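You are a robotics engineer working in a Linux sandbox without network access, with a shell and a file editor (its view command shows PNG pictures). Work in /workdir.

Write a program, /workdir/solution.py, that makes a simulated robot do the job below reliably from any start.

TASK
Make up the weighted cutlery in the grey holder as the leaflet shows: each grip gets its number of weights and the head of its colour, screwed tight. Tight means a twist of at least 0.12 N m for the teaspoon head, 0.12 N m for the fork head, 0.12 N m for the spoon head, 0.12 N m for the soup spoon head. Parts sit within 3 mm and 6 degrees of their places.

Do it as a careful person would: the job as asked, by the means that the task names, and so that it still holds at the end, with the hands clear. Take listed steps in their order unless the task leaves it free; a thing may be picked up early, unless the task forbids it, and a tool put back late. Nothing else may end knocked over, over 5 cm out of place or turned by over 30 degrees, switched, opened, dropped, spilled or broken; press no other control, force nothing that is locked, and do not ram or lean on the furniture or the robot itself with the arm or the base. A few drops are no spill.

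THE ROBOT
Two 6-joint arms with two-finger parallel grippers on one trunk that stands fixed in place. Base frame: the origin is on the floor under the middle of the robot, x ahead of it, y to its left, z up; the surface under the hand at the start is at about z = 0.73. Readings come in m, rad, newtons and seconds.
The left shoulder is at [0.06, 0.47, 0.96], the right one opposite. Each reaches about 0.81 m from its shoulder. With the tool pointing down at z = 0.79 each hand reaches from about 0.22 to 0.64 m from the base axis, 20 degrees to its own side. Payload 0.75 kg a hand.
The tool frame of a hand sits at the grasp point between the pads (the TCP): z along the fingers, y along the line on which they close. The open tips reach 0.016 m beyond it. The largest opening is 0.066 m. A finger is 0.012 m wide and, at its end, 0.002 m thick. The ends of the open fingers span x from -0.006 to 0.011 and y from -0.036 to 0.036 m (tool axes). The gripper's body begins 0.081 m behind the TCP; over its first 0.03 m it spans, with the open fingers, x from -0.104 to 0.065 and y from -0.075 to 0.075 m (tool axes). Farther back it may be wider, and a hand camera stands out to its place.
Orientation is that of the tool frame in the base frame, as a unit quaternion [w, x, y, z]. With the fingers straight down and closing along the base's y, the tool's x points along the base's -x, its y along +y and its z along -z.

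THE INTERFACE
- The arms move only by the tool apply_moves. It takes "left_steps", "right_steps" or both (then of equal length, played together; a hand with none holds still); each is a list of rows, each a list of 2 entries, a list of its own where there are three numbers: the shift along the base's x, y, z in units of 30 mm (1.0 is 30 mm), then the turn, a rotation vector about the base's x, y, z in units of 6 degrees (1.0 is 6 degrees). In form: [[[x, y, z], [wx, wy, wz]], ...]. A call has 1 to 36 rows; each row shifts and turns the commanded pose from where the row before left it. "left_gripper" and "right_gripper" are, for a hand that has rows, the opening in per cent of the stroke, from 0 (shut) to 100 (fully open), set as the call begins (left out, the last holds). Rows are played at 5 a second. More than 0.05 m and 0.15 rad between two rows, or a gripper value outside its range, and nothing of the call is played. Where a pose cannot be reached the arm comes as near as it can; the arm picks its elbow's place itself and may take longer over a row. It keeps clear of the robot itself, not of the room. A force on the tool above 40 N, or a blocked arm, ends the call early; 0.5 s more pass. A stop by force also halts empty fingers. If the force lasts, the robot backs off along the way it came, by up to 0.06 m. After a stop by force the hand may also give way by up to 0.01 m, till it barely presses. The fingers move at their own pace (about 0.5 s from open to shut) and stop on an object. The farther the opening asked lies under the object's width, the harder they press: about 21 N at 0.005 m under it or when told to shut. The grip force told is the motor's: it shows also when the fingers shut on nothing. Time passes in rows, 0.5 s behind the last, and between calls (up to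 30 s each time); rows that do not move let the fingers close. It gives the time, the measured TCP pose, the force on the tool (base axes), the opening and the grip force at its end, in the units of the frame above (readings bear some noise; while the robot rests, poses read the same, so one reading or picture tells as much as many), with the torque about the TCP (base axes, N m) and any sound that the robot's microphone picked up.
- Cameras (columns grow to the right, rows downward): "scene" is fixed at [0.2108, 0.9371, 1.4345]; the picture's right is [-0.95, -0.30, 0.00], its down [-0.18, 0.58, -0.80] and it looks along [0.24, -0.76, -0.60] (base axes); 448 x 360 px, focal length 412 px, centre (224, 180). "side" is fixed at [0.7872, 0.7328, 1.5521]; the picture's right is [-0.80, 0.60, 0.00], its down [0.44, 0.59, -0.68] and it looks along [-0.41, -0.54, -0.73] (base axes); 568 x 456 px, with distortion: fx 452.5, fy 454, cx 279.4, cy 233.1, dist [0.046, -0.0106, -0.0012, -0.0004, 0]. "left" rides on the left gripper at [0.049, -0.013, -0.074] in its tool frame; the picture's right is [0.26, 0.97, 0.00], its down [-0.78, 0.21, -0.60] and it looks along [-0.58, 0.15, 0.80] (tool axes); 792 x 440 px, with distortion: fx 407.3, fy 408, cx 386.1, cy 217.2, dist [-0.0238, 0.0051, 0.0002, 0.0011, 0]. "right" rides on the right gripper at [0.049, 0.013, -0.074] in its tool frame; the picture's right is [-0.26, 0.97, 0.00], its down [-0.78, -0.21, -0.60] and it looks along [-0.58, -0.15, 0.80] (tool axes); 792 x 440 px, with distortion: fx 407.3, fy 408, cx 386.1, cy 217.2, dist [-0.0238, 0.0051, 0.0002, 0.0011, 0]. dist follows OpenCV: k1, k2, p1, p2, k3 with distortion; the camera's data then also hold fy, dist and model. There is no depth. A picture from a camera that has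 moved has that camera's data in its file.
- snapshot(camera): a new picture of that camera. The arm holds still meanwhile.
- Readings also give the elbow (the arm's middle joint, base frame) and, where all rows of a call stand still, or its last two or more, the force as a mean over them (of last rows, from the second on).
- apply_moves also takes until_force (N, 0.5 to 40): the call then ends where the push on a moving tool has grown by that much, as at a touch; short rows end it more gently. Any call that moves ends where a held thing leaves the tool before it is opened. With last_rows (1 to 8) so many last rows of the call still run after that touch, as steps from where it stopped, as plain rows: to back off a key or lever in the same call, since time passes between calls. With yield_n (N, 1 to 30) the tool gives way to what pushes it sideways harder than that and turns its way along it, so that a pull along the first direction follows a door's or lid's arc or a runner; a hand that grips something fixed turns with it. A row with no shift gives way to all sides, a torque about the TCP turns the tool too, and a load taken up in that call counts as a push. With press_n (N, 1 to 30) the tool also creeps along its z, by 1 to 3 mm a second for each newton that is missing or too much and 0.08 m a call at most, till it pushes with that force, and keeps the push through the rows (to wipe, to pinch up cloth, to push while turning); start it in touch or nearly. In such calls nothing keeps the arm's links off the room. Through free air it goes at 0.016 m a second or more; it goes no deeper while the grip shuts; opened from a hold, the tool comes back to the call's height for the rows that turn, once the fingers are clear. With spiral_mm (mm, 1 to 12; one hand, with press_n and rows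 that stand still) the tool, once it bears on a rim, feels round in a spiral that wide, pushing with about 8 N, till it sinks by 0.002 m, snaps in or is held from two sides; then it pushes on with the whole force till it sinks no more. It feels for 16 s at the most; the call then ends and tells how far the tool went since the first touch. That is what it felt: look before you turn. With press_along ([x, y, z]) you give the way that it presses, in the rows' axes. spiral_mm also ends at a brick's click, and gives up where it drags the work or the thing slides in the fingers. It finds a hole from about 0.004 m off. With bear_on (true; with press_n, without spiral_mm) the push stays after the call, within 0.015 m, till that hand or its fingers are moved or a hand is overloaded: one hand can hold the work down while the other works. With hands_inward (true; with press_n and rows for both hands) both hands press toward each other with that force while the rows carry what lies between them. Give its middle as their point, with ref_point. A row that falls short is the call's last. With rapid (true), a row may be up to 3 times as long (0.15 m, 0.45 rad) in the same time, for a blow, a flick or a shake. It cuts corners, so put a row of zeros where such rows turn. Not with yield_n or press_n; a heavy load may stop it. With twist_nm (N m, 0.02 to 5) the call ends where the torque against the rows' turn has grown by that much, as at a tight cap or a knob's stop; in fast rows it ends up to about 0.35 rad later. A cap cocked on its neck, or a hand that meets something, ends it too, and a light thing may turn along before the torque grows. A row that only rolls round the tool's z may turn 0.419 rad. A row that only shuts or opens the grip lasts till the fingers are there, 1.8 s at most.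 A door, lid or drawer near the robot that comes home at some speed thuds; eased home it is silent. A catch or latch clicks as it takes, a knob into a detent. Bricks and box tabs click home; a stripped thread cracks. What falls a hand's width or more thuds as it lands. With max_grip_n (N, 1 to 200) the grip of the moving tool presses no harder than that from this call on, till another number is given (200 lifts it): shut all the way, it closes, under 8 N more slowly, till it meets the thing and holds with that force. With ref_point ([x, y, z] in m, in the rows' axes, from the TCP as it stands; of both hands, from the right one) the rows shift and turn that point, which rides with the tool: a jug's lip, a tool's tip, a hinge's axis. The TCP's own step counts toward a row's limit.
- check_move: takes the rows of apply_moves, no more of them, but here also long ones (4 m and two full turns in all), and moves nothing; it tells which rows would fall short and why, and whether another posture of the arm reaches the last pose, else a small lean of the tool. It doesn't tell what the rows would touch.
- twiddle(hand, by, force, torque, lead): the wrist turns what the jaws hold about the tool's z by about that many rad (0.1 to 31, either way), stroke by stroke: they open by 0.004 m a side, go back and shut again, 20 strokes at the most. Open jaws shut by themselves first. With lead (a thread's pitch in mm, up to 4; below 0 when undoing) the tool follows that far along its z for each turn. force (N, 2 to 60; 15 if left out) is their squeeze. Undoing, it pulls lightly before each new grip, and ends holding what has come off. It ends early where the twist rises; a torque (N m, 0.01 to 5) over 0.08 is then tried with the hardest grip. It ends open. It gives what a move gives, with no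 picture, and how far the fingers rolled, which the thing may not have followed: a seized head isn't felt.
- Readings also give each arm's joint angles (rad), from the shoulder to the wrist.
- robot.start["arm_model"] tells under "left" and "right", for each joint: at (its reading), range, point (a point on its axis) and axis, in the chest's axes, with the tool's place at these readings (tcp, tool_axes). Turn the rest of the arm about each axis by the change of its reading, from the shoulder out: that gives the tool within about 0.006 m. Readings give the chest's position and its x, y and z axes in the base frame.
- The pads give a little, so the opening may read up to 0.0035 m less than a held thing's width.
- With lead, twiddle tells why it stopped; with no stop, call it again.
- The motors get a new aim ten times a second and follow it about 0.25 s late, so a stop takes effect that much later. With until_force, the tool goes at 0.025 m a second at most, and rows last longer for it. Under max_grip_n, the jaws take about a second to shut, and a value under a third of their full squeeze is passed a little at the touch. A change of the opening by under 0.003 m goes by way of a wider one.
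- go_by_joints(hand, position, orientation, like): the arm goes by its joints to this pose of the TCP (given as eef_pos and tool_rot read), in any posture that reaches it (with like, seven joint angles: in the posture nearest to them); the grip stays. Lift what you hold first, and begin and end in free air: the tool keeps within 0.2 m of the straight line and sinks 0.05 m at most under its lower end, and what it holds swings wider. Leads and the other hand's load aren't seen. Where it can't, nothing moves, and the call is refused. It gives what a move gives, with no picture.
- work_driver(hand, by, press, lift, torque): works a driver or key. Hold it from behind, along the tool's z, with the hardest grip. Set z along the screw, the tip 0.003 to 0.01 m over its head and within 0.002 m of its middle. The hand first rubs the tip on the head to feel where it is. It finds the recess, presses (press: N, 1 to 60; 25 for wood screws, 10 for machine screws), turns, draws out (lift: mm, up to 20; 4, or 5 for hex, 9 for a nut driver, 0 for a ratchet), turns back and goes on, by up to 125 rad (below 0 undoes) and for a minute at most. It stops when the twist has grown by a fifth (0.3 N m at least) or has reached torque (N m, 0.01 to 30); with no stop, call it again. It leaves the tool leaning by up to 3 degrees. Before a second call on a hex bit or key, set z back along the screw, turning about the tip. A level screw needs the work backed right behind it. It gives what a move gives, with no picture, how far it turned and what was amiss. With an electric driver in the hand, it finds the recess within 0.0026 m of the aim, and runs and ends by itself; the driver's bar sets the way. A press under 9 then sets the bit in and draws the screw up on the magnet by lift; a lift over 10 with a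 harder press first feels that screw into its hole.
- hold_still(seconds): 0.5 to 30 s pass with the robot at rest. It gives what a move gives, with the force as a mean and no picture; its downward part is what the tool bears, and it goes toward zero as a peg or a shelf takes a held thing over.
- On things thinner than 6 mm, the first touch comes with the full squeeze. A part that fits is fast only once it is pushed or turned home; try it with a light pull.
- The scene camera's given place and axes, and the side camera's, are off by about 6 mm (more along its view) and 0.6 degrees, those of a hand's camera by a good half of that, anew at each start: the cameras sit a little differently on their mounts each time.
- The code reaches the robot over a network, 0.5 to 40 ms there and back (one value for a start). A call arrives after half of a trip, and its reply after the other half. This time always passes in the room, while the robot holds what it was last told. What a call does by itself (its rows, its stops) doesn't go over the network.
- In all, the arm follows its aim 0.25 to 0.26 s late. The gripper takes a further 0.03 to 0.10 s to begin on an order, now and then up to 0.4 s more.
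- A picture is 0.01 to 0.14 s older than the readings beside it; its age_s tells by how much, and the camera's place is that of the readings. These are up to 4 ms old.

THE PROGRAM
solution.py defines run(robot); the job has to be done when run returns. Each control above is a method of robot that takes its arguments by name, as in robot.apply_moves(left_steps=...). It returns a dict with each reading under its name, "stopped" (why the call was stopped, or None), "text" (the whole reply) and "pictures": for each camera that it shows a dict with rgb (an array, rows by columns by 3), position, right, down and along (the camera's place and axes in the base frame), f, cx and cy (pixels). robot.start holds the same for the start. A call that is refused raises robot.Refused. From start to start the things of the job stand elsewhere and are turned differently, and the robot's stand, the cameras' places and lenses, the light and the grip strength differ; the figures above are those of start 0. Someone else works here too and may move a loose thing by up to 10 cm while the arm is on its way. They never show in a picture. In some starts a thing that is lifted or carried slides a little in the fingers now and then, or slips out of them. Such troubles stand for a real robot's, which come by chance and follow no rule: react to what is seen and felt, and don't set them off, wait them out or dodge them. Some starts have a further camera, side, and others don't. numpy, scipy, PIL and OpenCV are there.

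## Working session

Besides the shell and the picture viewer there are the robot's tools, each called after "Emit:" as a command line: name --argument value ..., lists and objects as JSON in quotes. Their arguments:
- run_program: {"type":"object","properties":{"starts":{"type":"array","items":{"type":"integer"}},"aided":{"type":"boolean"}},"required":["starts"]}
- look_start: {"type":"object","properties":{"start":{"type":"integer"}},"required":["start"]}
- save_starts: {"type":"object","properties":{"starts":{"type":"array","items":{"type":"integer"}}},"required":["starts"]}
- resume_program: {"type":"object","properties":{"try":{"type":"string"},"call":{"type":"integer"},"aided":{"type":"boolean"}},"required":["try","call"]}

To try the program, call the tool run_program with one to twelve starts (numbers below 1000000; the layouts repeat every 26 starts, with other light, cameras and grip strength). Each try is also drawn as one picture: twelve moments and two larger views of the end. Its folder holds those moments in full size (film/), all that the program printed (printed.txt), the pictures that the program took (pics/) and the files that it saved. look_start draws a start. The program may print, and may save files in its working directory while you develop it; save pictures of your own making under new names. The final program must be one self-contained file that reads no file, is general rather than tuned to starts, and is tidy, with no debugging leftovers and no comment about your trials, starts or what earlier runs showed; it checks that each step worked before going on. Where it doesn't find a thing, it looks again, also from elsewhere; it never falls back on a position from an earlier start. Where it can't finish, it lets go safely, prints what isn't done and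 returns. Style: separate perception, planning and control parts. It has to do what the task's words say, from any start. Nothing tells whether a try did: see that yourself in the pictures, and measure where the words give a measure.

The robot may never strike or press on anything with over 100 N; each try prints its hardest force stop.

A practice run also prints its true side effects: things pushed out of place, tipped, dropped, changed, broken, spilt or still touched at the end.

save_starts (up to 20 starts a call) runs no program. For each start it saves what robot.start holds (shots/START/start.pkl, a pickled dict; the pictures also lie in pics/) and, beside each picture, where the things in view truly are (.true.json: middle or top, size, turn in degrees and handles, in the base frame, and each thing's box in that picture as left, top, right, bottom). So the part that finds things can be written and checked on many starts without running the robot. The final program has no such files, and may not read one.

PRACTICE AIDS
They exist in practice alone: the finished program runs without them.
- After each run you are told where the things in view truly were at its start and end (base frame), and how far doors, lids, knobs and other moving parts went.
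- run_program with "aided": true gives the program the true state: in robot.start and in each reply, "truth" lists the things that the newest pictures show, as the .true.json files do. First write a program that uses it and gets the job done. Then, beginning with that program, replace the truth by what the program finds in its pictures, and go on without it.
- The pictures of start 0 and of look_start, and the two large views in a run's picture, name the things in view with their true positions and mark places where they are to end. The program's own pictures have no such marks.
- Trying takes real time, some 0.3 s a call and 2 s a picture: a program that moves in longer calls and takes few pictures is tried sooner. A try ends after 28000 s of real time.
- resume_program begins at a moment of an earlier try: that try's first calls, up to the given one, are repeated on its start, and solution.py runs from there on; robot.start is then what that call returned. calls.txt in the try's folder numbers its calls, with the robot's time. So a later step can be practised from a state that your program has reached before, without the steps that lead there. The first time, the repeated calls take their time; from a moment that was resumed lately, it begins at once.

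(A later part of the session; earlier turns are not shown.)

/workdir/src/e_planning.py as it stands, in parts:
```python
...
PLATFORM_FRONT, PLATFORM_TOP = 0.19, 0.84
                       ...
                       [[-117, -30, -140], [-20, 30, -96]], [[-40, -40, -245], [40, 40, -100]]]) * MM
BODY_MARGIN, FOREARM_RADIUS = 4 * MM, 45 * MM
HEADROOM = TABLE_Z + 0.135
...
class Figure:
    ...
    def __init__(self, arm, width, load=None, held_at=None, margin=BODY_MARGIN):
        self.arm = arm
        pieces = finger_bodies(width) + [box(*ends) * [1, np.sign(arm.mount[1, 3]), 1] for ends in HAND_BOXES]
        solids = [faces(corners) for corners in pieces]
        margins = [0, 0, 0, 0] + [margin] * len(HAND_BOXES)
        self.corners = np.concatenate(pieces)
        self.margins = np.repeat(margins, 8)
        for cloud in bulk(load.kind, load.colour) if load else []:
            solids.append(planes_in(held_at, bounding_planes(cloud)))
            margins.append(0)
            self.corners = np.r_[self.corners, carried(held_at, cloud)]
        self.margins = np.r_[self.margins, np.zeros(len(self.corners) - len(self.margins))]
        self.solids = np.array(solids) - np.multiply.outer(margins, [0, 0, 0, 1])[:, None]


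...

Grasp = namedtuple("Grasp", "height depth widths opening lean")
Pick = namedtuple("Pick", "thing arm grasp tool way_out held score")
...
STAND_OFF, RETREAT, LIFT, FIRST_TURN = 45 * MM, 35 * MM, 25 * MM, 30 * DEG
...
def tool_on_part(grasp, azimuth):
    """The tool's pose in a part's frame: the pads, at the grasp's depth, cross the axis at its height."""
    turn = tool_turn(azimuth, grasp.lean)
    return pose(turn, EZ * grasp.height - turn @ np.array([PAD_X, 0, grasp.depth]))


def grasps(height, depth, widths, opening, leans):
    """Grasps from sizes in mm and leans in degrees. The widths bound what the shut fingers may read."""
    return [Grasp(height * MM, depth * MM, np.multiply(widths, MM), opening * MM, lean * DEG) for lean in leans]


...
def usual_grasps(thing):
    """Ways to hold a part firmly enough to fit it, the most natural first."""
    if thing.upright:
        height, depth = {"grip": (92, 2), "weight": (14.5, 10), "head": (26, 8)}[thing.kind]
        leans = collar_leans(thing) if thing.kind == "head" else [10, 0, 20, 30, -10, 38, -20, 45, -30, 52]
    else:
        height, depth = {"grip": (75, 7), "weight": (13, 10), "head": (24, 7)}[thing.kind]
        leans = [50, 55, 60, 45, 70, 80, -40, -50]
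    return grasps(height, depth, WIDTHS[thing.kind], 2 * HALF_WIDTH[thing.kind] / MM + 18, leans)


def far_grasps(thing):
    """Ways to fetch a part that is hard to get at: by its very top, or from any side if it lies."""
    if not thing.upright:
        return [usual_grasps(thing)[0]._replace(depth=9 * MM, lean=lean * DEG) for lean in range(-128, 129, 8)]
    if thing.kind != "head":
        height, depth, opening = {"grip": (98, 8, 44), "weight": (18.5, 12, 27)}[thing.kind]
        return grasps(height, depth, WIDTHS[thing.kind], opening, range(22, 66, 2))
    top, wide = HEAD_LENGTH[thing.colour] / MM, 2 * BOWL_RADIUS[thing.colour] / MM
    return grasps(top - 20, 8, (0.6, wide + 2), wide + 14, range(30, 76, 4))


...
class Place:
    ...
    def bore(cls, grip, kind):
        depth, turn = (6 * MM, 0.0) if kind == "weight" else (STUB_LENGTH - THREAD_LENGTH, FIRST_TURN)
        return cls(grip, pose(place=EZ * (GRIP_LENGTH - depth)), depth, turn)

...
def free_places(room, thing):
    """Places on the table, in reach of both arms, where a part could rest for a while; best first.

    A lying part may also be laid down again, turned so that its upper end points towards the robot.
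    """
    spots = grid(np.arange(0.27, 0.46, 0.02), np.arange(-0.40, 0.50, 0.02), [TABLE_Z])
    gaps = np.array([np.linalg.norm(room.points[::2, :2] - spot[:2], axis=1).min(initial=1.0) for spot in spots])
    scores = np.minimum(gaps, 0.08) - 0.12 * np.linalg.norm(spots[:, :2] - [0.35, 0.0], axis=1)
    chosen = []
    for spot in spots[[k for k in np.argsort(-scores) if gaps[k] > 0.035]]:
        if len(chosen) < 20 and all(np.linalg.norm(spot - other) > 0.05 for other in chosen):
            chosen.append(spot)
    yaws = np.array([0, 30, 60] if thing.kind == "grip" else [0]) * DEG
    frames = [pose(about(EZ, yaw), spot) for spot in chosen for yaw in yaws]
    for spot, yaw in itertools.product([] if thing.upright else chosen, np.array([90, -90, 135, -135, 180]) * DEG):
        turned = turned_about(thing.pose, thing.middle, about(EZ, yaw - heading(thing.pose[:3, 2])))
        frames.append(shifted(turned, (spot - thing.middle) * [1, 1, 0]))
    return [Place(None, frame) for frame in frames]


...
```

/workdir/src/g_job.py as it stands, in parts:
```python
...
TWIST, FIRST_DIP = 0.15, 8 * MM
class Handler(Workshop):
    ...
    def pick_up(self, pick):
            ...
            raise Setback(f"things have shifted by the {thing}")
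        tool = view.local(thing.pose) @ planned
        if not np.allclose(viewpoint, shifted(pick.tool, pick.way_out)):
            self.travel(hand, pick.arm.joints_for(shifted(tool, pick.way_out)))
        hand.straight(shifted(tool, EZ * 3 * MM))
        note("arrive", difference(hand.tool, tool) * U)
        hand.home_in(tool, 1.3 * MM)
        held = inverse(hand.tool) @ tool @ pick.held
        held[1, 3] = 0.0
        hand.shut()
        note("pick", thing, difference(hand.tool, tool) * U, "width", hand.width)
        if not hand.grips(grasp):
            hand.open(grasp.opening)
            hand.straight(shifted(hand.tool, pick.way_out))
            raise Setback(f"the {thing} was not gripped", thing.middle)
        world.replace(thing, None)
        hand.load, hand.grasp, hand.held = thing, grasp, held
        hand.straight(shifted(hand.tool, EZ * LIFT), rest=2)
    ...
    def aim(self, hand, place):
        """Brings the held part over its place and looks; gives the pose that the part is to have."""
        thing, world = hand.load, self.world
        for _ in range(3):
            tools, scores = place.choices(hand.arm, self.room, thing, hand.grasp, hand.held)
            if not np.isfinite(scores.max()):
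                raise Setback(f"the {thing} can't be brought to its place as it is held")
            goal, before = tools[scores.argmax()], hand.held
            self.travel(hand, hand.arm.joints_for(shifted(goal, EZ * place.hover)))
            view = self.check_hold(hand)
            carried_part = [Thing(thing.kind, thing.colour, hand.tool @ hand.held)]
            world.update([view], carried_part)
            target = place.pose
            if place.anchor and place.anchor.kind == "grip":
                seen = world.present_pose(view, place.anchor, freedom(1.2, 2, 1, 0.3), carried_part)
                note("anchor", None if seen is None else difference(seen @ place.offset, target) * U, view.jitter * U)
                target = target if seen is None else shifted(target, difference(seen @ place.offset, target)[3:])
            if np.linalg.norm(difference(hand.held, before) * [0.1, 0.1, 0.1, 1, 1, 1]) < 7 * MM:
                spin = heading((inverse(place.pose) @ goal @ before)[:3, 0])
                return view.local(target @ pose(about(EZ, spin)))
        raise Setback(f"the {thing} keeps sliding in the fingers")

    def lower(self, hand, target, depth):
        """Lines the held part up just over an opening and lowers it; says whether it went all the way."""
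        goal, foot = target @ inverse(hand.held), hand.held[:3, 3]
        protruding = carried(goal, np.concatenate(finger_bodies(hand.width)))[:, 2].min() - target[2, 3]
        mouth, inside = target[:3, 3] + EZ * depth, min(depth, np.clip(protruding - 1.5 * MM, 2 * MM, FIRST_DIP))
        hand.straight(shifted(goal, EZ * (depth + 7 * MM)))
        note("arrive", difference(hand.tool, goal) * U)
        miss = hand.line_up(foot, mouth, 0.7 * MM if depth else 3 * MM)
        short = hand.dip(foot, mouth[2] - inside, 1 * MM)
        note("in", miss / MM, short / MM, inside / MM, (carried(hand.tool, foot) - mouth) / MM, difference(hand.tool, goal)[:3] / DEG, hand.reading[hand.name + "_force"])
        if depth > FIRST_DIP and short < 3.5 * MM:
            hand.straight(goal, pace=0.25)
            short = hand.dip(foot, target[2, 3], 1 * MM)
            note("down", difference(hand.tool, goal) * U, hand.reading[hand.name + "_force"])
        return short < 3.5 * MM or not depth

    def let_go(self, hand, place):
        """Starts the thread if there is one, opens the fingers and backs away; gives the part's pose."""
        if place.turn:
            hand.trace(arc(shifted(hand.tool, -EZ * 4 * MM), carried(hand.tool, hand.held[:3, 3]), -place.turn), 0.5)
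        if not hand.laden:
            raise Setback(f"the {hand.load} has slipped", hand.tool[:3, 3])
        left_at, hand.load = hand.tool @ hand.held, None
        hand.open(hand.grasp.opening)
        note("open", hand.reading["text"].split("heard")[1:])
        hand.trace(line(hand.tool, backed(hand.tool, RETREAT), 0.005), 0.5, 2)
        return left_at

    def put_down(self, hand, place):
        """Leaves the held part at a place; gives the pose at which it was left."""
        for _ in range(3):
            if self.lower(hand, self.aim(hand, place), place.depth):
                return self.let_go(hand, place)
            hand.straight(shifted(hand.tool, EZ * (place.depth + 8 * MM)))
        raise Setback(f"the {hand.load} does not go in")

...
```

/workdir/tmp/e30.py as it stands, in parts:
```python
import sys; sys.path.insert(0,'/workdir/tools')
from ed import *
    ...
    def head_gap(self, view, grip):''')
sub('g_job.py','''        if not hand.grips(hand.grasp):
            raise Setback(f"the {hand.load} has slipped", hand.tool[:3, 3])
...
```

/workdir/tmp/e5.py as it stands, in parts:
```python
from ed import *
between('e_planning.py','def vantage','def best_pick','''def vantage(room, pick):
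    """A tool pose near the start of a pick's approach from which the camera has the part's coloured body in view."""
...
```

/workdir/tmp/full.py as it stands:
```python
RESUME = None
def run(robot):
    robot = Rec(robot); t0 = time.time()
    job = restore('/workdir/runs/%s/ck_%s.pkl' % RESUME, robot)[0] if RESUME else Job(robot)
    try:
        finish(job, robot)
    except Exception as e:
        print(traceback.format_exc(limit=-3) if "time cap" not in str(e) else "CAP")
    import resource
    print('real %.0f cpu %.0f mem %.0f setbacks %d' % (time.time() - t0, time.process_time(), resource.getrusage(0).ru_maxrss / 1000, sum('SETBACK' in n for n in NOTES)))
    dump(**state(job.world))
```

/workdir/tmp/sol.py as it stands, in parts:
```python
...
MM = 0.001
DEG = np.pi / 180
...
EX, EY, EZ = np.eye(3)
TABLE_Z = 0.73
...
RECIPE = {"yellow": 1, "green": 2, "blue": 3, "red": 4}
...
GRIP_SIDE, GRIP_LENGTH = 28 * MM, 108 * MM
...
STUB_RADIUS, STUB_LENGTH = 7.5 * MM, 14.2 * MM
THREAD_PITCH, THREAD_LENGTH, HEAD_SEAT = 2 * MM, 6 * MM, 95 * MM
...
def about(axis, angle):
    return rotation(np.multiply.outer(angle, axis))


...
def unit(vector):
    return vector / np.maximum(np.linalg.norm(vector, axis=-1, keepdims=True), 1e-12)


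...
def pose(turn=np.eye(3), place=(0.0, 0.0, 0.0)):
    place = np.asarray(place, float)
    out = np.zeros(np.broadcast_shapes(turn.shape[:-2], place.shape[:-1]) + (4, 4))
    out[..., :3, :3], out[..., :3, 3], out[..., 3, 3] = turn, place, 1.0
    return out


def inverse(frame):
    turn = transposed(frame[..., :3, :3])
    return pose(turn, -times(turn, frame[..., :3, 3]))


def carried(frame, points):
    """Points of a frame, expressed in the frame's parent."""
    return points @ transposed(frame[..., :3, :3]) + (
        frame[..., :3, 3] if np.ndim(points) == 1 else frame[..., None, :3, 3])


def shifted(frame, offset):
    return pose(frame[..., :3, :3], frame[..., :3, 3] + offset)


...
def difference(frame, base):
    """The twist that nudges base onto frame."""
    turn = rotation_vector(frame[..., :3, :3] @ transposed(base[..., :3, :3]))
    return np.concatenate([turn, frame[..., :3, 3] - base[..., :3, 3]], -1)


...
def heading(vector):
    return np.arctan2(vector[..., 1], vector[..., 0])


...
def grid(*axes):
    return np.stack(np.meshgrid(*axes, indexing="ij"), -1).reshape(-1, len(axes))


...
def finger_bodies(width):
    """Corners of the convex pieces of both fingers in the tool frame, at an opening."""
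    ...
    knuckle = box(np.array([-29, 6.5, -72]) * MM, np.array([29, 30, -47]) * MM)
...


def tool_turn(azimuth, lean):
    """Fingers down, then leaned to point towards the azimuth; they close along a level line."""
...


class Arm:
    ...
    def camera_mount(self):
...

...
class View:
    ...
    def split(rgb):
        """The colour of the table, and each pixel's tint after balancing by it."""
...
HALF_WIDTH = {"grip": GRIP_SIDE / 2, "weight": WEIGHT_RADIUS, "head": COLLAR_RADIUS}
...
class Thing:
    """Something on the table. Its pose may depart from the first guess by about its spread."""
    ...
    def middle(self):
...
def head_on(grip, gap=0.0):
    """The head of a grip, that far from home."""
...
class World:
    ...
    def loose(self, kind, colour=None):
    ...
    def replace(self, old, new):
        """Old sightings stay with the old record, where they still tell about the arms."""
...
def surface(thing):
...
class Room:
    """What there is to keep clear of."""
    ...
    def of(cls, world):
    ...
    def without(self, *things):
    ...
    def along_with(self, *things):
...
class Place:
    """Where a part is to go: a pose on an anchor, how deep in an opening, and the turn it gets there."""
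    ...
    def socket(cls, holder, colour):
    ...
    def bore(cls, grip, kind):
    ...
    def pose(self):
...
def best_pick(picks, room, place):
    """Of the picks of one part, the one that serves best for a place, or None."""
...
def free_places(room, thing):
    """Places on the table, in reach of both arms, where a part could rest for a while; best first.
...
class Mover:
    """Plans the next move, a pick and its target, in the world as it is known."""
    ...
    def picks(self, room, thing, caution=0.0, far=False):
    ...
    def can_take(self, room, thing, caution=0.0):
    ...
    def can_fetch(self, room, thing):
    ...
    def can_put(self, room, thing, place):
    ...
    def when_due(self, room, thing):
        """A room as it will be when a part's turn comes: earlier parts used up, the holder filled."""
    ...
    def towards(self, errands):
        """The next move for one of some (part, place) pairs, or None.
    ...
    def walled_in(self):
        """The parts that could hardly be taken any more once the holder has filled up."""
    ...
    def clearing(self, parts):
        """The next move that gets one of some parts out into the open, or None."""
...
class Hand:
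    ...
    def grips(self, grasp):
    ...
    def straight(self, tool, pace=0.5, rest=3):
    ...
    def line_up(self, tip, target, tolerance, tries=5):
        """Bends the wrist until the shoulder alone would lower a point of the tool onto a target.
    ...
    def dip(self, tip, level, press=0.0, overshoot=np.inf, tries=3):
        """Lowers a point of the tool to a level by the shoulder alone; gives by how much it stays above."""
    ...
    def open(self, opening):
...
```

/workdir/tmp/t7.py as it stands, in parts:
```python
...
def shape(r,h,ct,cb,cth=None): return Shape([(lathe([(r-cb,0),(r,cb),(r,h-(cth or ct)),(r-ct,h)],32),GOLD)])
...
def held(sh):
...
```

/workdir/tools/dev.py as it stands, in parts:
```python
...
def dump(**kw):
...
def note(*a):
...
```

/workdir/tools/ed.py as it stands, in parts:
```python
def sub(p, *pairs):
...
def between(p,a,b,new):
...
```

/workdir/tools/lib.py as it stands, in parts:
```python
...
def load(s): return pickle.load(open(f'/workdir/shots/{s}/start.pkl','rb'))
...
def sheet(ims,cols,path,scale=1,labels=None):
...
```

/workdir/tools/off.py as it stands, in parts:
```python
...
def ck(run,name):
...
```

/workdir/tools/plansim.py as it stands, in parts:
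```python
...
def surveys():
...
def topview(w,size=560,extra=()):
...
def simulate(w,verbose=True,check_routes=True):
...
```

```bash
cd /workdir && cat > tmp/e31.py <<'E'
import sys; sys.path.insert(0,'/workdir/tools')
from ed import *
sub('e_planning.py','Grasp = namedtuple("Grasp", "height depth widths opening lean")','Grasp = namedtuple("Grasp", "height depth widths opening lean roll", defaults=[0.0])',
'''    turn = tool_turn(azimuth, grasp.lean)
''','''    turn = tool_turn(azimuth, grasp.lean) @ about(EZ, grasp.roll)
''','"weight": (13, 10), "head": (24, 7)}','"weight": (13, 11), "head": (24, 7)}',
'''    """Ways to fetch a part that is hard to get at: by its very top, or from any side if it lies."""
    if not thing.upright:
        return [usual_grasps(thing)[0]._replace(depth=9 * MM, lean=lean * DEG) for lean in range(-128, 129, 8)]
''','''    """Ways to fetch a part that is hard to get at: by its very top or, if it lies, from any side or by its ends."""
    if not thing.upright:
        usual = usual_grasps(thing)[0]
        by_ends = grasps(10, 11, (17, 22), 34, [90])[0]._replace(roll=np.pi / 2)
        return ([usual._replace(depth=max(usual.depth, 9 * MM), lean=lean * DEG) for lean in range(-128, 129, 8)]
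                + [by_ends] * (thing.kind == "weight"))
''','''        self.margins = np.repeat(margins, 8)
''','''        self.margins = np.repeat([-TIP_GIVE] * 2 + margins[2:], 8)
''','BODY_MARGIN, FOREARM_RADIUS = 4 * MM, 45 * MM','BODY_MARGIN, TIP_GIVE, FOREARM_RADIUS = 4 * MM, 2.5 * MM, 45 * MM',
'''(STUB_LENGTH - THREAD_LENGTH, FIRST_TURN)''','''(GRIP_LENGTH - HEAD_SEAT - THREAD_LENGTH, FIRST_TURN)''',
'''    scores = np.minimum(gaps, 0.08) - 0.12 * np.linalg.norm(spots[:, :2] - [0.35, 0.0], axis=1)
''','''    scores = (np.minimum(np.minimum(gaps, spots[:, 0] - PLATFORM_FRONT - 0.04), 0.08)
              - 0.12 * np.linalg.norm(spots[:, :2] - [0.35, 0.0], axis=1))
''')
sub('g_job.py','''        held[1, 3] = 0.0
''','''        held[1, 3] -= carried(held, EZ * grasp.height)[1]
''','''        for _ in range(3):
            if self.lower(hand, self.aim(hand, place), place.depth):
                return self.let_go(hand, place)
''','''        for farther in np.array([0, -1.5, 1.5, 0]) * MM:
            target = self.aim(hand, place)
            sight = unit((target - hand.tool @ hand.arm.camera_mount())[:3, 3] * [1, 1, 0])
            if self.lower(hand, shifted(target, farther * sight), place.depth):
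                return self.let_go(hand, place)
''','''        """Leaves the held part at a place; gives the pose at which it was left."""
''','''        """Leaves the held part at a place; gives the pose at which it was left.

        Distance is what the camera tells least well, so a part that catches on a rim is tried nearer and farther.
        """
''')
between('g_job.py','    def lower(self, hand, target, depth):','    def let_go(','''    def lower(self, hand, target, depth):
        """Lines the held part up just over an opening and lowers it; says whether it went all the way.

        A part that rests on the rim is not pushed, since it would swivel between the pads.
        """
        goal, foot = target @ inverse(hand.held), hand.held[:3, 3]
        protruding = carried(goal, np.concatenate(finger_bodies(hand.width)))[:, 2].min() - target[2, 3]
        mouth, inside = target[:3, 3] + EZ * depth, min(depth, np.clip(protruding - 1.5 * MM, 2.5 * MM, FIRST_DIP))
        hand.straight(shifted(goal, EZ * (depth + 7 * MM)))
        note("arrive", difference(hand.tool, goal) * U)
        miss = hand.line_up(foot, mouth, 0.7 * MM if depth else 3 * MM)
        short = hand.dip(foot, mouth[2] - inside, 1 * MM, tries=1)
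        if depth and short > inside - 0.5 * MM:
            note("RIM", miss / MM, short / MM, inside / MM, (carried(hand.tool, foot) - mouth) / MM)
            return False
        short = hand.dip(foot, mouth[2] - inside, 1 * MM, tries=2)
        note("in", miss / MM, short / MM, inside / MM, (carried(hand.tool, foot) - mouth) / MM, difference(hand.tool, goal)[:3] / DEG, hand.reading[hand.name + "_force"])
        if depth > FIRST_DIP and short < 3.5 * MM:
            hand.straight(goal, pace=0.25)
            short = hand.dip(foot, target[2, 3], 1 * MM)
            note("down", difference(hand.tool, goal) * U, hand.reading[hand.name + "_force"])
        return short < 3.5 * MM or not depth

''')
E
python3 tmp/e31.py && python3 tools/build.py tools/dev.py tmp/full.py && ./py tmp/t16.py | head -8; cat tools/plansim.py; grep -h -B4 "held None" runs/023*/notes.txt | grep PLAN | cut -c1-70
```

```text
2305 lines
[[ 0.01 -0.92 -0.4   0.26]
 [ 0.   -0.4   0.92 -0.05]
 [-1.   -0.01 -0.    0.74]
 [ 0.    0.    0.    1.  ]] [ 0.26 -0.04  0.74]
False 3 [('right', 60, np.float64(0.8)), ('right', -40, np.float64(0.05)), ('right', -50, np.float64(0.06))]
True 27 [('right', -128, np.float64(1.05)), ('right', -120, np.float64(1.07)), ('right', -112, np.float64(1.07)), ('right', -104, np.float64(1.01)), ('left', -96, np.float64(0.66)), ('right', -96, np.float64(0.94)), ('right', -80, np.float64(0.85)), ('right', -72, np.float64(0.94)), ('right', -64, np.float64(0.93)), ('right', -56, np.float64(0.87)), ('right', -48, np.float64(0.73)), ('right', -40, np.float64(0.65)), ('right', 48, np.float64(1.03)), ('right', 56, np.float64(1.07)), ('right', 64, np.float64(1.11)), ('right', 72, np.float64(1.11)), ('left', 80, np.float64(0.36)), ('right', 80, np.float64(1.06)), ('left', 88, np.float64(0.85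)), ('right', 88, np.float64(1.0))]
left -112 48 -2.3 0.42 [-0.15 -0.48 -0.87]
left -104 43 -1.1 0.33 [-0.17 -0.34 -0.92]
from off import *
devload()
def surveys():
    out={}
    for d in sorted(glob.glob('/workdir/runs/*/ck_survey.pkl')):
        r=d.split('/')[-2]
        if int(r[:3])>=12: out.setdefault(int(r.split('start')[1])%26,r)
    return dict(sorted(out.items()))
def topview(w,size=560,extra=()):
    im=np.full((size,size,3),235,np.uint8); k=size/1.2
    px=lambda p:(np.c_[(0.68-p[:,1])*k,(1.0-p[:,0])*k]).astype(np.int32)
    col={'yellow':(230,200,0),'green':(0,150,0),'blue':(0,0,220),'red':(220,0,0),'brass':(150,100,0),'wood':(200,160,120),'grey':(110,110,110)}
    if w.leaflet is not None: cv2.polylines(im,[px(w.leaflet[[0,1,3,2]])],True,(0,0,0))
    for t in sorted(w.things,key=lambda t:t.kind not in('holder','rack')):
        for c in bulk(t.kind,t.colour): cv2.fillConvexPoly(im,cv2.convexHull(px(carried(t.pose,c))),col[t.colour])
    for a in w.arms.values(): cv2.circle(im,tuple(px(a.shoulder[None])[0].tolist()),4,(0,0,0),-1); cv2.circle(im,tuple(px(a.shoulder[None])[0].tolist()),int(.595*k),(150,150,150))
    return im[int(.12*k):int(.85*k)]
def simulate(w,verbose=True,check_routes=True):
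    log=[]; last={}; arms=list(w.arms.values()); at={a:parking(a) for a in arms}; t0=time.time(); worst=[0]
    def timed(f):
        t=time.time(); r=f(); worst[0]=max(worst[0],time.time()-t); return r
    def go(a,q,fig):
        for b in arms:
            if b is not a and np.abs(at[b]-parking(b)).max()>.2: go(b,parking(b),bare_hand(b,0.04))
        if check_routes and route(a,Room.of(w),(last.get(a,fig) if fig.solids.shape[0]==8 and last.get(a,fig).solids.shape[0]==8 else fig,fig),at[a],q) is None: log.append('NOROUTE')
        at[a]=q; last[a]=fig
    def do(move,final=None):
        pick,place=move; t=pick.thing; a=pick.arm
        go(a,a.joints_for(vantage(Room.of(w),pick)),bare_hand(a,pick.grasp.opening)); w.replace(t,None)
        at[a]=a.joints_for(shifted(pick.tool,EZ*LIFT))
        tools,sc=place.choices(a,Room.of(w),t,pick.grasp,pick.held); g=tools[sc.argmax()]
        go(a,a.joints_for(shifted(g,EZ*place.hover)),Figure(a,pick.grasp.widths[1]-.0015,t,pick.held))
        at[a]=a.joints_for(backed(g,RETREAT)); last[a]=bare_hand(a,pick.grasp.opening)
        tag=f'{t.colour[0] if t.kind!="weight" else ""}{t.kind[0].upper()}{a.hand[0]}{np.arccos(np.clip(-(pick.held[2,2]),-1,1))/DEG:.0f}'
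        if not any(abs(pick.grasp.height-g.height)<1e-6 for g in usual_grasps(t)): tag+='*%.0f'%(pick.grasp.height/MM)
        if place.anchor is None:
            w.things.append(Thing(t.kind,t.colour,place.pose)); log.append(f'[{tag}>{place.pose[0,3]:.2f},{place.pose[1,3]:.2f}]'); return None
        log.append(tag); return t
    def fail(why): return False,' '.join(log)+' FAIL '+why+' t=%.0f'%(time.time()-t0)
    for n in range(17):
        m=Mover(w); walled=timed(m.walled_in); first=[t for t in walled if t.kind=='grip'][:1]
        rest=[t for t in walled if t not in first]
        move=timed(lambda:m.clearing(rest))
        if not move:
            if rest: log.append('STUCK:'+','.join(f'{t}{t.pose[:2,3]}' for t in rest))
            break
        do(move)
    else: return fail('clear loop')
    grips={}
    for n in range(20):
        if len(grips)==4: break
        due=[t for t in first if t in w.things] or sorted(w.loose('grip'),key=lambda t:list(RECIPE).index(t.colour))
        move=timed(lambda:Mover(w).towards([(t,Place.socket(w.holder,t.colour)) for t in due]))
        if not move: return fail('grips')
        t=do(move)
        if t: g=Thing('grip',t.colour,move[1].pose); g.seated=True; w.things.append(g); grips[t.colour]=g
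    else: return fail('grip loop')
    for c,k in RECIPE.items():
        for n in range(14):
            if k==0: break
            move=timed(lambda:Mover(w).towards([(t,Place.bore(grips[c],'weight')) for t in sorted(w.loose('weight'),key=lambda t:-t.pose[1,3])]))
            if not move: return fail('weights '+c+str([t.pose[:2,3] for t in w.loose('weight')]))
            if do(move): k-=1
        else: return fail('weight loop')
    for g in timed(lambda:head_order(arms,Room.of(w).without(*w.loose('head')),list(grips.values()))):
        for n in range(8):
            move=timed(lambda:Mover(w).towards([(t,Place.bore(g,'head')) for t in w.loose('head',g.colour)]))
            if not move: return fail('head '+g.colour)
            if do(move): break
        else: return fail('head loop')
        s=plan_strokes(arms,Room.of(w),g); w.things.append(head_on(g))
        if not s: return fail('strokes '+g.colour)
        log.append(f'({s.arm.hand[0]}{(s.first-s.last)/DEG:.0f})')
        go(s.arm,s.arm.joints_for(backed(head_on(g,THREAD_LENGTH).pose@tool_on_part(s.grasp,(s.first+s.last)/2))),bare_hand(s.arm,s.grasp.opening))
    return True,' '.join(log)+' t=%.0f/%.0f'%(time.time()-t0,worst[0])
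def one(item):
    s,r=item; w=ck(r,'survey')[0].world
    try: ok,txt=simulate(w)
    except Exception: import traceback; txt=traceback.format_exc()
    print(s,txt,flush=True)
if __name__=='__main__':
    import multiprocessing as mp
    R=surveys(); sel=[int(a) for a in sys.argv[1:]] or list(R)
    with mp.Pool(2) as p: p.map(one,[(s,R[s]) for s in sel],1)
[123] PLAN red head [0.43 0.11] right lean 37 [0.27 0.06]
[685] PLAN green head [ 0.29 -0.04] right lean 50 [ 0.37 -0.1 ]
[566] PLAN yellow head [ 0.39 -0.19] right lean 60 direct
[592] PLAN yellow head [0.35 0.  ] left lean 40 direct
[698] PLAN red head [ 0.48 -0.44] right lean 49 direct
[729] PLAN red head [ 0.35 -0.  ] right lean 46 direct
[297] PLAN brass weight [ 0.41 -0.05] right lean 11 direct
[539] PLAN red head [ 0.46 -0.26] right lean 49 direct
[35] PLAN red head [0.57 0.  ] left lean 38 [ 0.33 -0.04]
[488] PLAN yellow head [ 0.3  -0.15] right lean 42 [0.37 0.06]
[36] PLAN red head [ 0.5  -0.03] left lean 30 [ 0.33 -0.02]
[91] PLAN yellow head [0.66 0.05] left lean 50 [0.35 0.16]
```

```bash
cd /workdir && cat > tools/dropsim.py <<'E'
from plansim import *
from scipy.spatial import cKDTree
def scene(seed):
    rng=np.random.default_rng(seed); R=surveys(); s=list(R)[seed%len(R)]; w=ck(R[s],'survey')[0].world
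    kind=('weight','head','grip','weight','head')[seed%5]; grips={}
    for t in Mover(w).walled_in() if False else []: pass
    cols=list(rng.permutation(list(RECIPE))); target=cols[0]
    for c in cols[1:rng.integers(1,5)] if kind=='grip' else cols:
        w.replace(w.loose('grip',c)[0],None); g=Thing('grip',c,Place.socket(w.holder,c).pose); g.seated=True; w.things.append(g); grips[c]=g
    if kind!='grip':
        W=w.loose('weight'); keep=0 if kind=='head' else 1
        for k in rng.permutation(len(W))[keep:]: w.replace(W[k],None)
    if kind=='head':
        for c in cols[1:rng.integers(1,5)]: w.replace(w.loose('head',c)[0],None); w.things.append(head_on(grips[c]))
    t=w.loose(kind,None if kind=='weight' else target)[0]; w.replace(t,None)
    place=Place.socket(w.holder,target) if kind=='grip' else Place.bore(grips[target],kind)
    tree=cKDTree(np.r_[Room.of(w).points,carried(w.holder.pose,grid(np.arange(-.045,.028,.005),np.arange(-.13,.131,.005),[.005]))])
    while True:
        mid=t.pose[:3,3]+rng.random()*(rng.random()<.5)*(place.pose[:3,3]-t.pose[:3,3])+rng.normal(size=3)*.035; mid[2]=TABLE_Z+HALF_WIDTH[kind]
        turn=about(EZ,rng.random()*6.3)@about(EY,np.pi/2); d=Thing(kind,t.colour,pose(turn,mid-turn@t.shape.middle)); d.end_known=True
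        P=surface(d)
        if tree.query(P)[0].min()>.004 and mid[0]>.21 and abs(mid[1])<.56: break
    w.things.append(d); return s,w,d,place
def one(seed):
    s,w,d,place=scene(seed); log=[]; t0=time.time(); name=f'{seed} L{s} {d} {d.middle[:2]} az {heading(d.pose[:3,2])/DEG:.0f}'; d0=d
    for n in range(7):
        m=Mover(w).towards([(t,place) for t in w.loose(d.kind,d.colour)])
        if not m: log.append('FAIL'); break
        p,pl=m; w.replace(p.thing,None); log.append(f'{p.thing.kind[0]}{p.arm.hand[0]}{p.grasp.lean/DEG:.0f}'+('' if pl.anchor else '>'+'LS'[int(pl.standing)]))
        if pl.anchor: break
        x=Thing(p.thing.kind,p.thing.colour,pl.pose); x.end_known=True; w.things.append(x)
    else: log.append('FAIL loop')
    print(name,' '.join(log),'t=%.0f'%(time.time()-t0),flush=True)
if __name__=='__main__':
    import multiprocessing as mp
    a=[int(x) for x in sys.argv[1:]]
    with mp.Pool(2) as p: p.map(one,range(*a) if len(a)==2 else a,1)
E
timeout 560 ./py tools/dropsim.py 0 130 > tmp/drop.txt; wc -l tmp/drop.txt; grep FAIL tmp/drop.txt; head -12 tmp/drop.txt
```

```text
130 tmp/drop.txt
2 L2 red grip [0.61 0.08] az -146 FAIL t=2
4 L4 red head [0.68 0.07] az -75 FAIL t=1
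18 L18 brass weight [0.61 0.08] az 43 FAIL t=4
26 L0 blue head [ 0.6 -0.3] az -34 FAIL t=1
29 L3 red head [0.54 0.07] az -85 FAIL t=2
36 L10 yellow head [ 0.53 -0.08] az -114 FAIL t=2
44 L18 green head [0.57 0.1 ] az 53 FAIL t=2
56 L4 yellow head [0.58 0.11] az 23 FAIL t=3
61 L9 yellow head [ 0.72 -0.21] az -123 FAIL t=2
70 L18 brass weight [0.62 0.05] az 85 FAIL t=3
72 L20 blue grip [0.62 0.2 ] az 61 FAIL t=1
77 L25 yellow grip [0.67 0.23] az 33 FAIL t=1
80 L2 brass weight [0.58 0.09] az -140 FAIL t=5
81 L3 red head [ 0.53 -0.  ] az -22 FAIL t=3
83 L5 brass weight [ 0.61 -0.  ] az 144 FAIL t=4
86 L8 green head [0.52 0.03] az 55 FAIL t=2
88 L10 brass weight [ 0.65 -0.1 ] az -11 FAIL t=3
91 L13 green head [ 0.61 -0.1 ] az 151 FAIL t=2
96 L18 green head [ 0.62 -0.08] az -57 FAIL t=2
98 L20 brass weight [ 0.58 -0.02] az 89 FAIL t=4
106 L2 green head [0.59 0.02] az -11 FAIL t=2
107 L3 blue grip [0.55 0.  ] az -3 FAIL t=1
114 L10 green head [0.6  0.08] az 79 FAIL t=2
115 L11 brass weight [0.55 0.  ] az 100 FAIL t=3
121 L17 green head [ 0.54 -0.06] az -2 FAIL t=18
1 L1 yellow head [ 0.43 -0.14] az 95 hr60 t=0
2 L2 red grip [0.61 0.08] az -146 FAIL t=2
3 L3 brass weight [0.61 0.09] az 106 wl50 t=0
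4 L4 red head [0.68 0.07] az -75 FAIL t=1
5 L5 brass weight [ 0.38 -0.24] az -116 wr70 t=0
6 L6 yellow head [0.37 0.07] az 156 hl70 t=0
7 L7 yellow grip [0.35 0.16] az -3 gl60 t=0
8 L8 brass weight [ 0.51 -0.3 ] az 6 wr80 t=0
9 L9 red head [ 0.39 -0.1 ] az -60 hr50 t=0
10 L10 brass weight [0.29 0.11] az 50 wl50 t=0
11 L11 red head [ 0.62 -0.23] az -76 hr-88>L hr50 t=3
12 L12 green grip [0.42 0.24] az 42 gl50 t=0
```

```bash
cd /workdir && cat > tmp/t20.py <<'E'
from dropsim import *
seeds=[int(l.split()[0]) for l in open('/workdir/tmp/drop.txt') if 'FAIL' in l]; ims=[]
for seed in seeds:
    s,w,d,place=scene(seed); m=Mover(w); R=m.room
    f=lambda r:int(m.can_fetch(r,d))
    only=lambda *k:Room({a:b for a,b in R.clouds.items() if a is d or any(x(a) for x in k)})
    leaf=lambda a:a=='leaflet'; hold=lambda a:a is w.holder; seat=lambda a:getattr(a,'seated',0); rack=lambda a:getattr(a,'kind','')=='rack'
    txt=f'{seed} none{f(only())} L{f(only(leaf))} H{f(only(hold))} S{f(only(seat))} R{f(only(rack))} fix{f(only(leaf,hold,seat,rack))} all{f(R)}'
    print(txt,d)
    im=topview(w,900); k=900/1.2; c=np.array([(0.68-d.middle[1])*k,(1-d.middle[0])*k-int(.12*k)]).astype(int); im=np.pad(im,((150,150),(150,150),(0,0)))[c[1]+40:c[1]+290,c[0]:c[0]+300].copy()
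    cv2.circle(im,(150,110),4,(255,0,255),-1); ims.append(im)
sheet(ims,5,'/workdir/tmp/v.png',1,seeds)
E
./py tmp/t20.py
```

```text
2 none0 L0 H0 S0 R0 fix0 all0 red grip
4 none0 L0 H0 S0 R0 fix0 all0 red head
18 none1 L1 H1 S0 R1 fix0 all0 brass weight
26 none1 L1 H1 S1 R1 fix1 all1 blue head
29 none1 L1 H1 S0 R1 fix0 all0 red head
36 none1 L1 H1 S1 R0 fix0 all0 yellow head
44 none1 L1 H0 S0 R1 fix0 all0 green head
56 none1 L1 H1 S0 R1 fix0 all0 yellow head
61 none1 L0 H1 S1 R1 fix0 all0 yellow head
70 none0 L0 H0 S0 R0 fix0 all0 brass weight
72 none0 L0 H0 S0 R0 fix0 all0 blue grip
77 none0 L0 H0 S0 R0 fix0 all0 yellow grip
80 none1 L1 H0 S0 R1 fix0 all0 brass weight
81 none1 L1 H1 S0 R1 fix0 all0 red head
83 none1 L1 H0 S0 R1 fix0 all0 brass weight
86 none1 L1 H1 S0 R1 fix0 all0 green head
88 none0 L0 H0 S0 R0 fix0 all0 brass weight
91 none1 L1 H1 S1 R1 fix0 all0 green head
96 none0 L0 H0 S0 R0 fix0 all0 green head
98 none0 L0 H0 S0 R0 fix0 all0 brass weight
106 none1 L1 H0 S0 R1 fix0 all0 green head
107 none0 L0 H0 S0 R0 fix0 all0 blue grip
114 none1 L1 H1 S0 R1 fix0 all0 green head
115 none1 L1 H1 S0 R1 fix0 all0 brass weight
121 none1 L1 H1 S1 R1 fix1 all1 green head
```

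View /workdir/tmp/v.png

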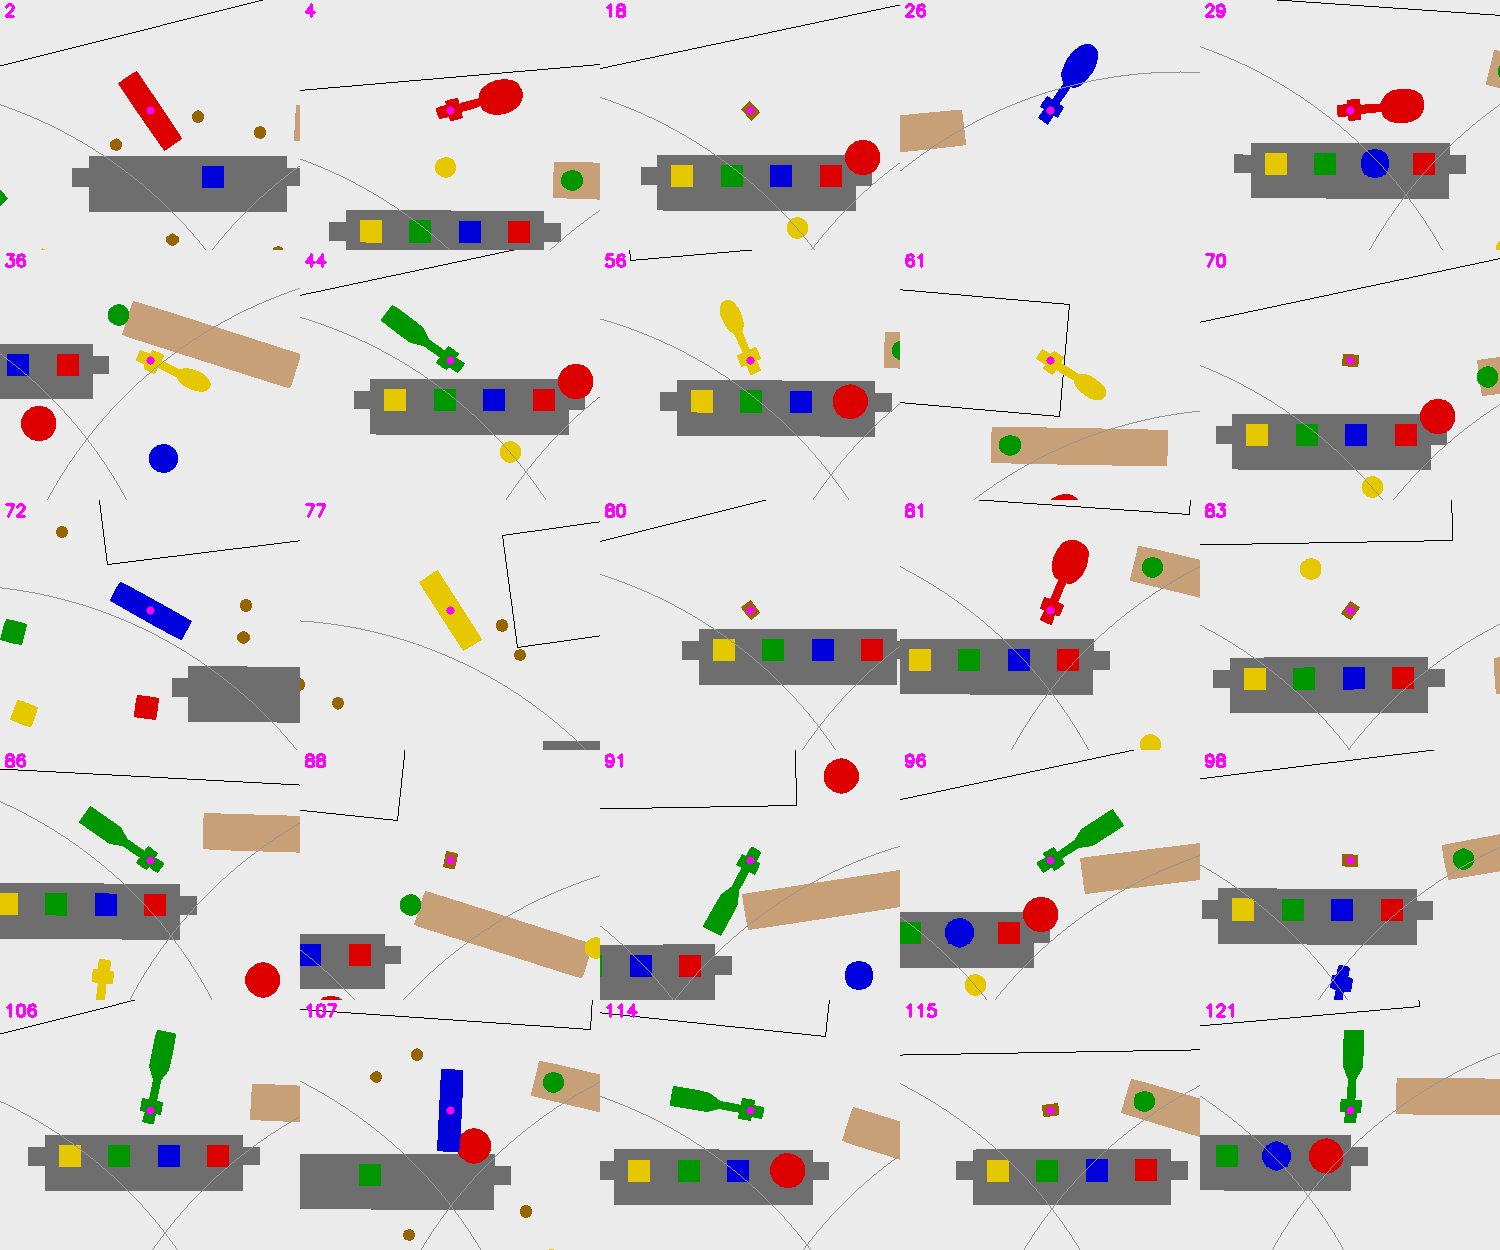

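```bash
cd /workdir && p(){ awk -v a=$2 -v b=$3 '{n=substr($1,2)+0; if(n>=a&&n<=b)print}' runs/$1/notes.txt | grep "PLAN\|SETB\|held\|STOP\|MISS" | cut -c1-110; echo; }; p 023_start3 372 400;  p 023_start3 708 775; p 023_start3 860 905; grep "PLAN brass" runs/023_start2/notes.txt | tail -6
```

```text
[376] PLAN brass weight [ 0.31 -0.22] right lean 10 direct
[384] SETBACK the brass weight has slipped [ 0.31 -0.22  0.78]
[390] PLAN brass weight [ 0.32 -0.22] right lean 10 direct
[396] held [-0.25 -0.13  0.08  0.87  0.42 -2.12]
[400] held [ 0.08  0.16  0.03  0.41  0.08 -0.36]

[715] PLAN green head [0.33 0.  ] left lean 50 direct
[725] SETBACK the green head has slipped [0.33 0.   0.79]
[732] SETBACK there is no way to bring the green head [0.32 0.05 0.75]
[738] PLAN green head [0.31 0.04] right lean 13 [ 0.33 -0.06]
[750] held [-0.42 -3.8  -1.    0.43 -0.37  0.87]
[754] held [-0.03 -0.22 -0.58 -0.09 -0.28  0.38]
[760] PLAN green head [ 0.33 -0.05] left lean 39 direct
[772] held [-0.32  0.67  0.46  0.24 -0.1  -1.86]

[862] PLAN yellow head [ 0.35 -0.13] left lean 46 direct
[872] STOP stopped in row 4 (left hand): the held thing left the tool; the commanded pose is now the measured 
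[873] SETBACK the hand was stopped [ 0.35 -0.13  0.79]
[881] PLAN yellow head [ 0.37 -0.14] right lean 35 [0.33 0.  ]
[890] held [ 0.18 -0.73 -0.43  1.51  0.41 -2.95]
[894] held [ 0.03 -0.61 -0.16 -0.    0.06  0.  ]
[900] PLAN yellow head [0.33 0.  ] left lean 50 direct
[905] SETBACK things have shifted by the yellow head None
[905] PLAN yellow head [0.33 0.01] left lean 49 direct

[316] PLAN brass weight [ 0.27 -0.06] left lean 30 direct
[337] PLAN brass weight [ 0.43 -0.09] right lean 30 direct
[353] PLAN brass weight [ 0.41 -0.12] right lean 20 direct
[376] PLAN brass weight [ 0.35 -0.12] right lean 10 direct
[397] PLAN brass weight [ 0.37 -0.24] right lean 20 direct
[416] PLAN brass weight [ 0.75 -0.41] right lean 38 direct
```

```bash
cd /workdir && cat > tools/dropsim2.py <<'E'
"""drops along the nominal plans: gen writes scenes, run tests them"""
from plansim import *
import plansim
from scipy.spatial import cKDTree
def gen(item):
    s,r=item; w=ck(r,'survey')[0].world; rng=np.random.default_rng(s); out=[]
    def hook(move):
        pick,place=move; t=pick.thing; rest=[x for x in w.things if x is not t]
        tree=cKDTree(np.r_[Room.of(w).without(t).points,carried(w.holder.pose,grid(np.arange(-.045,.028,.005),np.arange(-.13,.131,.005),[.005]))])
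        for rep in range(2):
            lift=rng.random()<.8
            if lift and rng.random()>{'weight':.4,'head':.95,'grip':.7}[t.kind]: continue
            for _ in range(100):
                turn=about(EZ,rng.random()*6.3)@about(EY,np.pi/2)
                foot=t.pose[:3,3]+(rng.normal(size=3)*(.02 if t.kind=='weight' else .012) if lift else rng.random()*(place.pose[:3,3]-t.pose[:3,3])+rng.normal(size=3)*.04)
                if lift and not t.upright: turn=about(EZ,rng.normal()*.3)@t.pose[:3,:3]
                foot[2]=TABLE_Z+HALF_WIDTH[t.kind]; d=Thing(t.kind,t.colour,pose(turn,foot))
                if tree.query(surface(d))[0].min()>.004 and d.middle[0]>.21 and abs(d.middle[1])<.6: break
            else: continue
            out.append((s,r,lift,[(x.kind,x.colour,x.pose,x.seated) for x in rest],(d.kind,d.colour,d.pose),(place.anchor.kind,place.anchor.colour) if place.anchor else None))
        out.append(None)
    plansim.HOOK=hook; ok,txt=simulate(w,check_routes=False); print(s,ok,txt,flush=True); return out
def scene(k):
    s,r,lift,things,d,anchor=SC[k]; w=ck(r,'survey')[0].world; w.things=[]
    for kind,c,p,seated in things+[d+(False,)]:
        x=Thing(kind,c,p); x.seated=seated; x.end_known=True; w.things.append(x)
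    w.holder=w.loose('holder')[0]; d=w.things[-1]; G={g.colour:g for g in w.things if g.kind=='grip' and g.seated}
    place=None if anchor is None and not (len(G)==4 or d.kind=='grip' and G) else Place.socket(w.holder,d.colour) if d.kind=='grip' else Place.bore(G[d.colour if d.kind=='head' else anchor[1] if anchor else 'red'],d.kind)
    return s,w,d,place
def one(k):
    s,w,d,place=scene(k); log=[]; t0=time.time(); name=f'{k} L{s} {"lift" if SC[k][2] else "carry"} {d} {d.middle[:2]} az {heading(d.pose[:3,2])/DEG:.0f}'
    for n in range(7):
        M=Mover(w)
        if place is None and d not in M.walled_in(): break
        m=M.towards([(d,place)]) if place else M.clearing([d])
        if not m: log.append('FAIL'); break
        p,pl=m; w.replace(p.thing,None); log.append(f'{p.thing.kind[0]}{p.arm.hand[0]}{p.grasp.lean/DEG:.0f}'+('' if pl.anchor else '>'+'LS'[int(pl.standing)]))
        if pl.anchor: break
        x=Thing(p.thing.kind,p.thing.colour,pl.pose); x.end_known=True; w.things.append(x); d=x if p.thing is d else d
    else: log.append('FAIL loop')
    print(name,' '.join(log),'t=%.0f'%(time.time()-t0),flush=True)
if os.path.exists('/workdir/tmp/scenes.pkl'): ALL=pickle.load(open('/workdir/tmp/scenes.pkl','rb')); SC=[x for x in ALL if x]
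if __name__=='__main__':
    import multiprocessing as mp
    with mp.Pool(2) as p:
        if sys.argv[1:]==['gen']: pickle.dump(sum(p.map(gen,list(surveys().items()),1),[]),open('/workdir/tmp/scenes.pkl','wb'))
        else: print('moves',ALL.count(None),'scenes',len(SC),flush=True); p.map(one,[int(a) for a in sys.argv[1:]] or range(len(SC)),1)
E
sed -i 's/^        pick,place=move; t=pick.thing; a=pick.arm$/        HOOK(move); pick,place=move; t=pick.thing; a=pick.arm/; s/^devload()$/devload(); HOOK=lambda m:None/' tools/plansim.py; timeout 575 ./py tools/dropsim2.py gen > tmp/gen.txt; cut -c1-400 tmp/gen.txt | grep -v True; wc -l tmp/gen.txt
```

```text
26 tmp/gen.txt
```

```bash
cd /workdir && timeout 575 ./py tools/dropsim2.py > tmp/drop.txt; head -1 tmp/drop.txt; wc -l tmp/drop.txt; grep -c FAIL tmp/drop.txt; grep FAIL tmp/drop.txt | cut -c1-90 | head -100
```

```text
moves 551 scenes 757
423 tmp/drop.txt
44
11 L0 carry brass weight [0.54 0.09] az 28 FAIL t=5
18 L0 lift blue head [ 0.65 -0.32] az 103 FAIL t=16
25 L0 lift green head [ 0.42 -0.1 ] az 8 FAIL t=18
23 L0 carry green head [ 0.36 -0.12] az -150 FAIL t=23
41 L1 lift brass weight [ 0.6  -0.15] az 81 FAIL t=3
51 L2 lift brass weight [ 0.6  -0.05] az 68 FAIL t=4
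52 L2 lift brass weight [ 0.58 -0.07] az -11 FAIL t=4
55 L2 lift brass weight [0.61 0.02] az 62 FAIL t=4
70 L2 carry brass weight [ 0.64 -0.23] az -63 FAIL t=3
82 L3 lift red head [ 0.51 -0.01] az 75 FAIL t=3
88 L3 carry red grip [0.55 0.12] az 38 FAIL t=1
104 L3 lift green head [ 0.59 -0.09] az 120 FAIL t=1
111 L4 carry yellow head [ 0.6  -0.03] az -41 FAIL t=2
122 L4 carry brass weight [0.59 0.1 ] az -4 FAIL t=3
123 L4 lift brass weight [0.69 0.1 ] az -77 FAIL t=2
136 L5 lift blue grip [0.59 0.03] az -72 FAIL t=2
137 L5 lift blue grip [0.6  0.13] az 85 FAIL t=1
139 L5 lift yellow head [0.64 0.03] az -139 FAIL t=2
161 L6 lift brass weight [ 0.53 -0.03] az 133 FAIL t=5
183 L6 carry brass weight [ 0.51 -0.06] az 44 FAIL t=4
192 L7 lift brass weight [0.52 0.01] az -1 FAIL t=5
213 L7 lift green head [ 0.54 -0.19] az -117 FAIL t=2
241 L8 carry brass weight [0.52 0.03] az -150 FAIL t=3
263 L9 lift red grip [0.25 0.17] az 123 FAIL t=1
273 L9 lift yellow head [ 0.74 -0.33] az 82 FAIL t=2
268 L9 carry brass weight [ 0.53 -0.04] az -140 FAIL t=4
287 L10 carry blue grip [0.62 0.1 ] az 5 FAIL t=1
288 L10 lift blue grip [0.62 0.05] az -12 FAIL t=1
289 L10 carry red grip [0.67 0.25] az -16 FAIL t=33
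290 L10 carry red grip [0.64 0.24] az -39 FAIL t=32
312 L11 lift brass weight [ 0.52 -0.05] az 53 FAIL t=5
315 L11 lift yellow grip [0.6  0.02] az 73 FAIL t=1
314 L11 lift red head [ 0.6  -0.25] az -15 FAIL t=17
328 L11 carry brass weight [0.57 0.07] az -52 FAIL t=4
327 L11 carry brass weight [ 0.54 -0.04] az -105 FAIL t=5
373 L12 lift blue head [ 0.55 -0.02] az 72 FAIL t=1
398 L13 carry green head [ 0.52 -0.01] az 55 FAIL t=2
399 L13 lift brass weight [ 0.53 -0.05] az 32 FAIL t=3
404 L13 carry yellow head [0.64 0.05] az -132 FAIL t=1
405 L13 lift yellow head [0.6  0.03] az -136 FAIL t=2
406 L13 lift red head [ 0.73 -0.24] az -107 FAIL t=1
407 L13 lift red head [ 0.73 -0.2 ] az 13 FAIL t=1
413 L14 lift green grip [0.54 0.04] az -111 FAIL t=1
417 L14 lift red grip [0.63 0.22] az -131 FAIL t=1
```

```bash
cd /workdir && cat > tmp/t21.py <<'E'
from dropsim2 import *
for k in map(int,sys.argv[1:]):
    s,w,d,place=scene(k); M=Mover(w); R=M.room
    U_,F=M.picks(R,d),M.picks(R,d,far=True); print(k,d,'usual',[(p.arm.hand[0],round(p.grasp.lean/DEG)) for p in U_],'far',len(F),'place',place is not None, 'can_put',place and M.can_put(R.without(d),d,place))
    st=free_places(R,d); res=[]
    for stop in st:
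        p=best_pick((U_ or F)[:8],R,stop)
        if p:
            there=Thing(d.kind,d.colour,stop.pose); after=R.without(d).along_with(there)
            res.append(('LS'[int(stop.standing)],int(M.can_take(M.when_due(after,there),there,2*MM)),int(bool(place and best_pick(M.picks(after,there,1*MM),after,place)))))
    import collections; print('  stops',len(st),collections.Counter(res))
E
./py tmp/t21.py 18 25 23 289 290 314
```

```text
18 blue head usual [('r', 80), ('r', 70)] far 20 place True can_put True
  stops 120 Counter({('L', 1, 0): 40, ('L', 0, 0): 5})
25 green head usual [('r', 80), ('r', 70)] far 18 place True can_put True
  stops 120 Counter({('L', 1, 0): 47, ('L', 0, 1): 1})
23 green head usual [('r', 80), ('r', 70), ('r', -50)] far 20 place True can_put True
  stops 120 Counter({('L', 1, 0): 51, ('L', 0, 0): 2})
289 red grip usual [] far 4 place True can_put True
  stops 160 Counter({('L', 1, 0): 44, ('L', 0, 0): 3})
290 red grip usual [] far 5 place True can_put True
  stops 160 Counter({('L', 1, 0): 44, ('L', 0, 0): 3})
314 red head usual [] far 12 place False can_put None
  stops 120 Counter()
```

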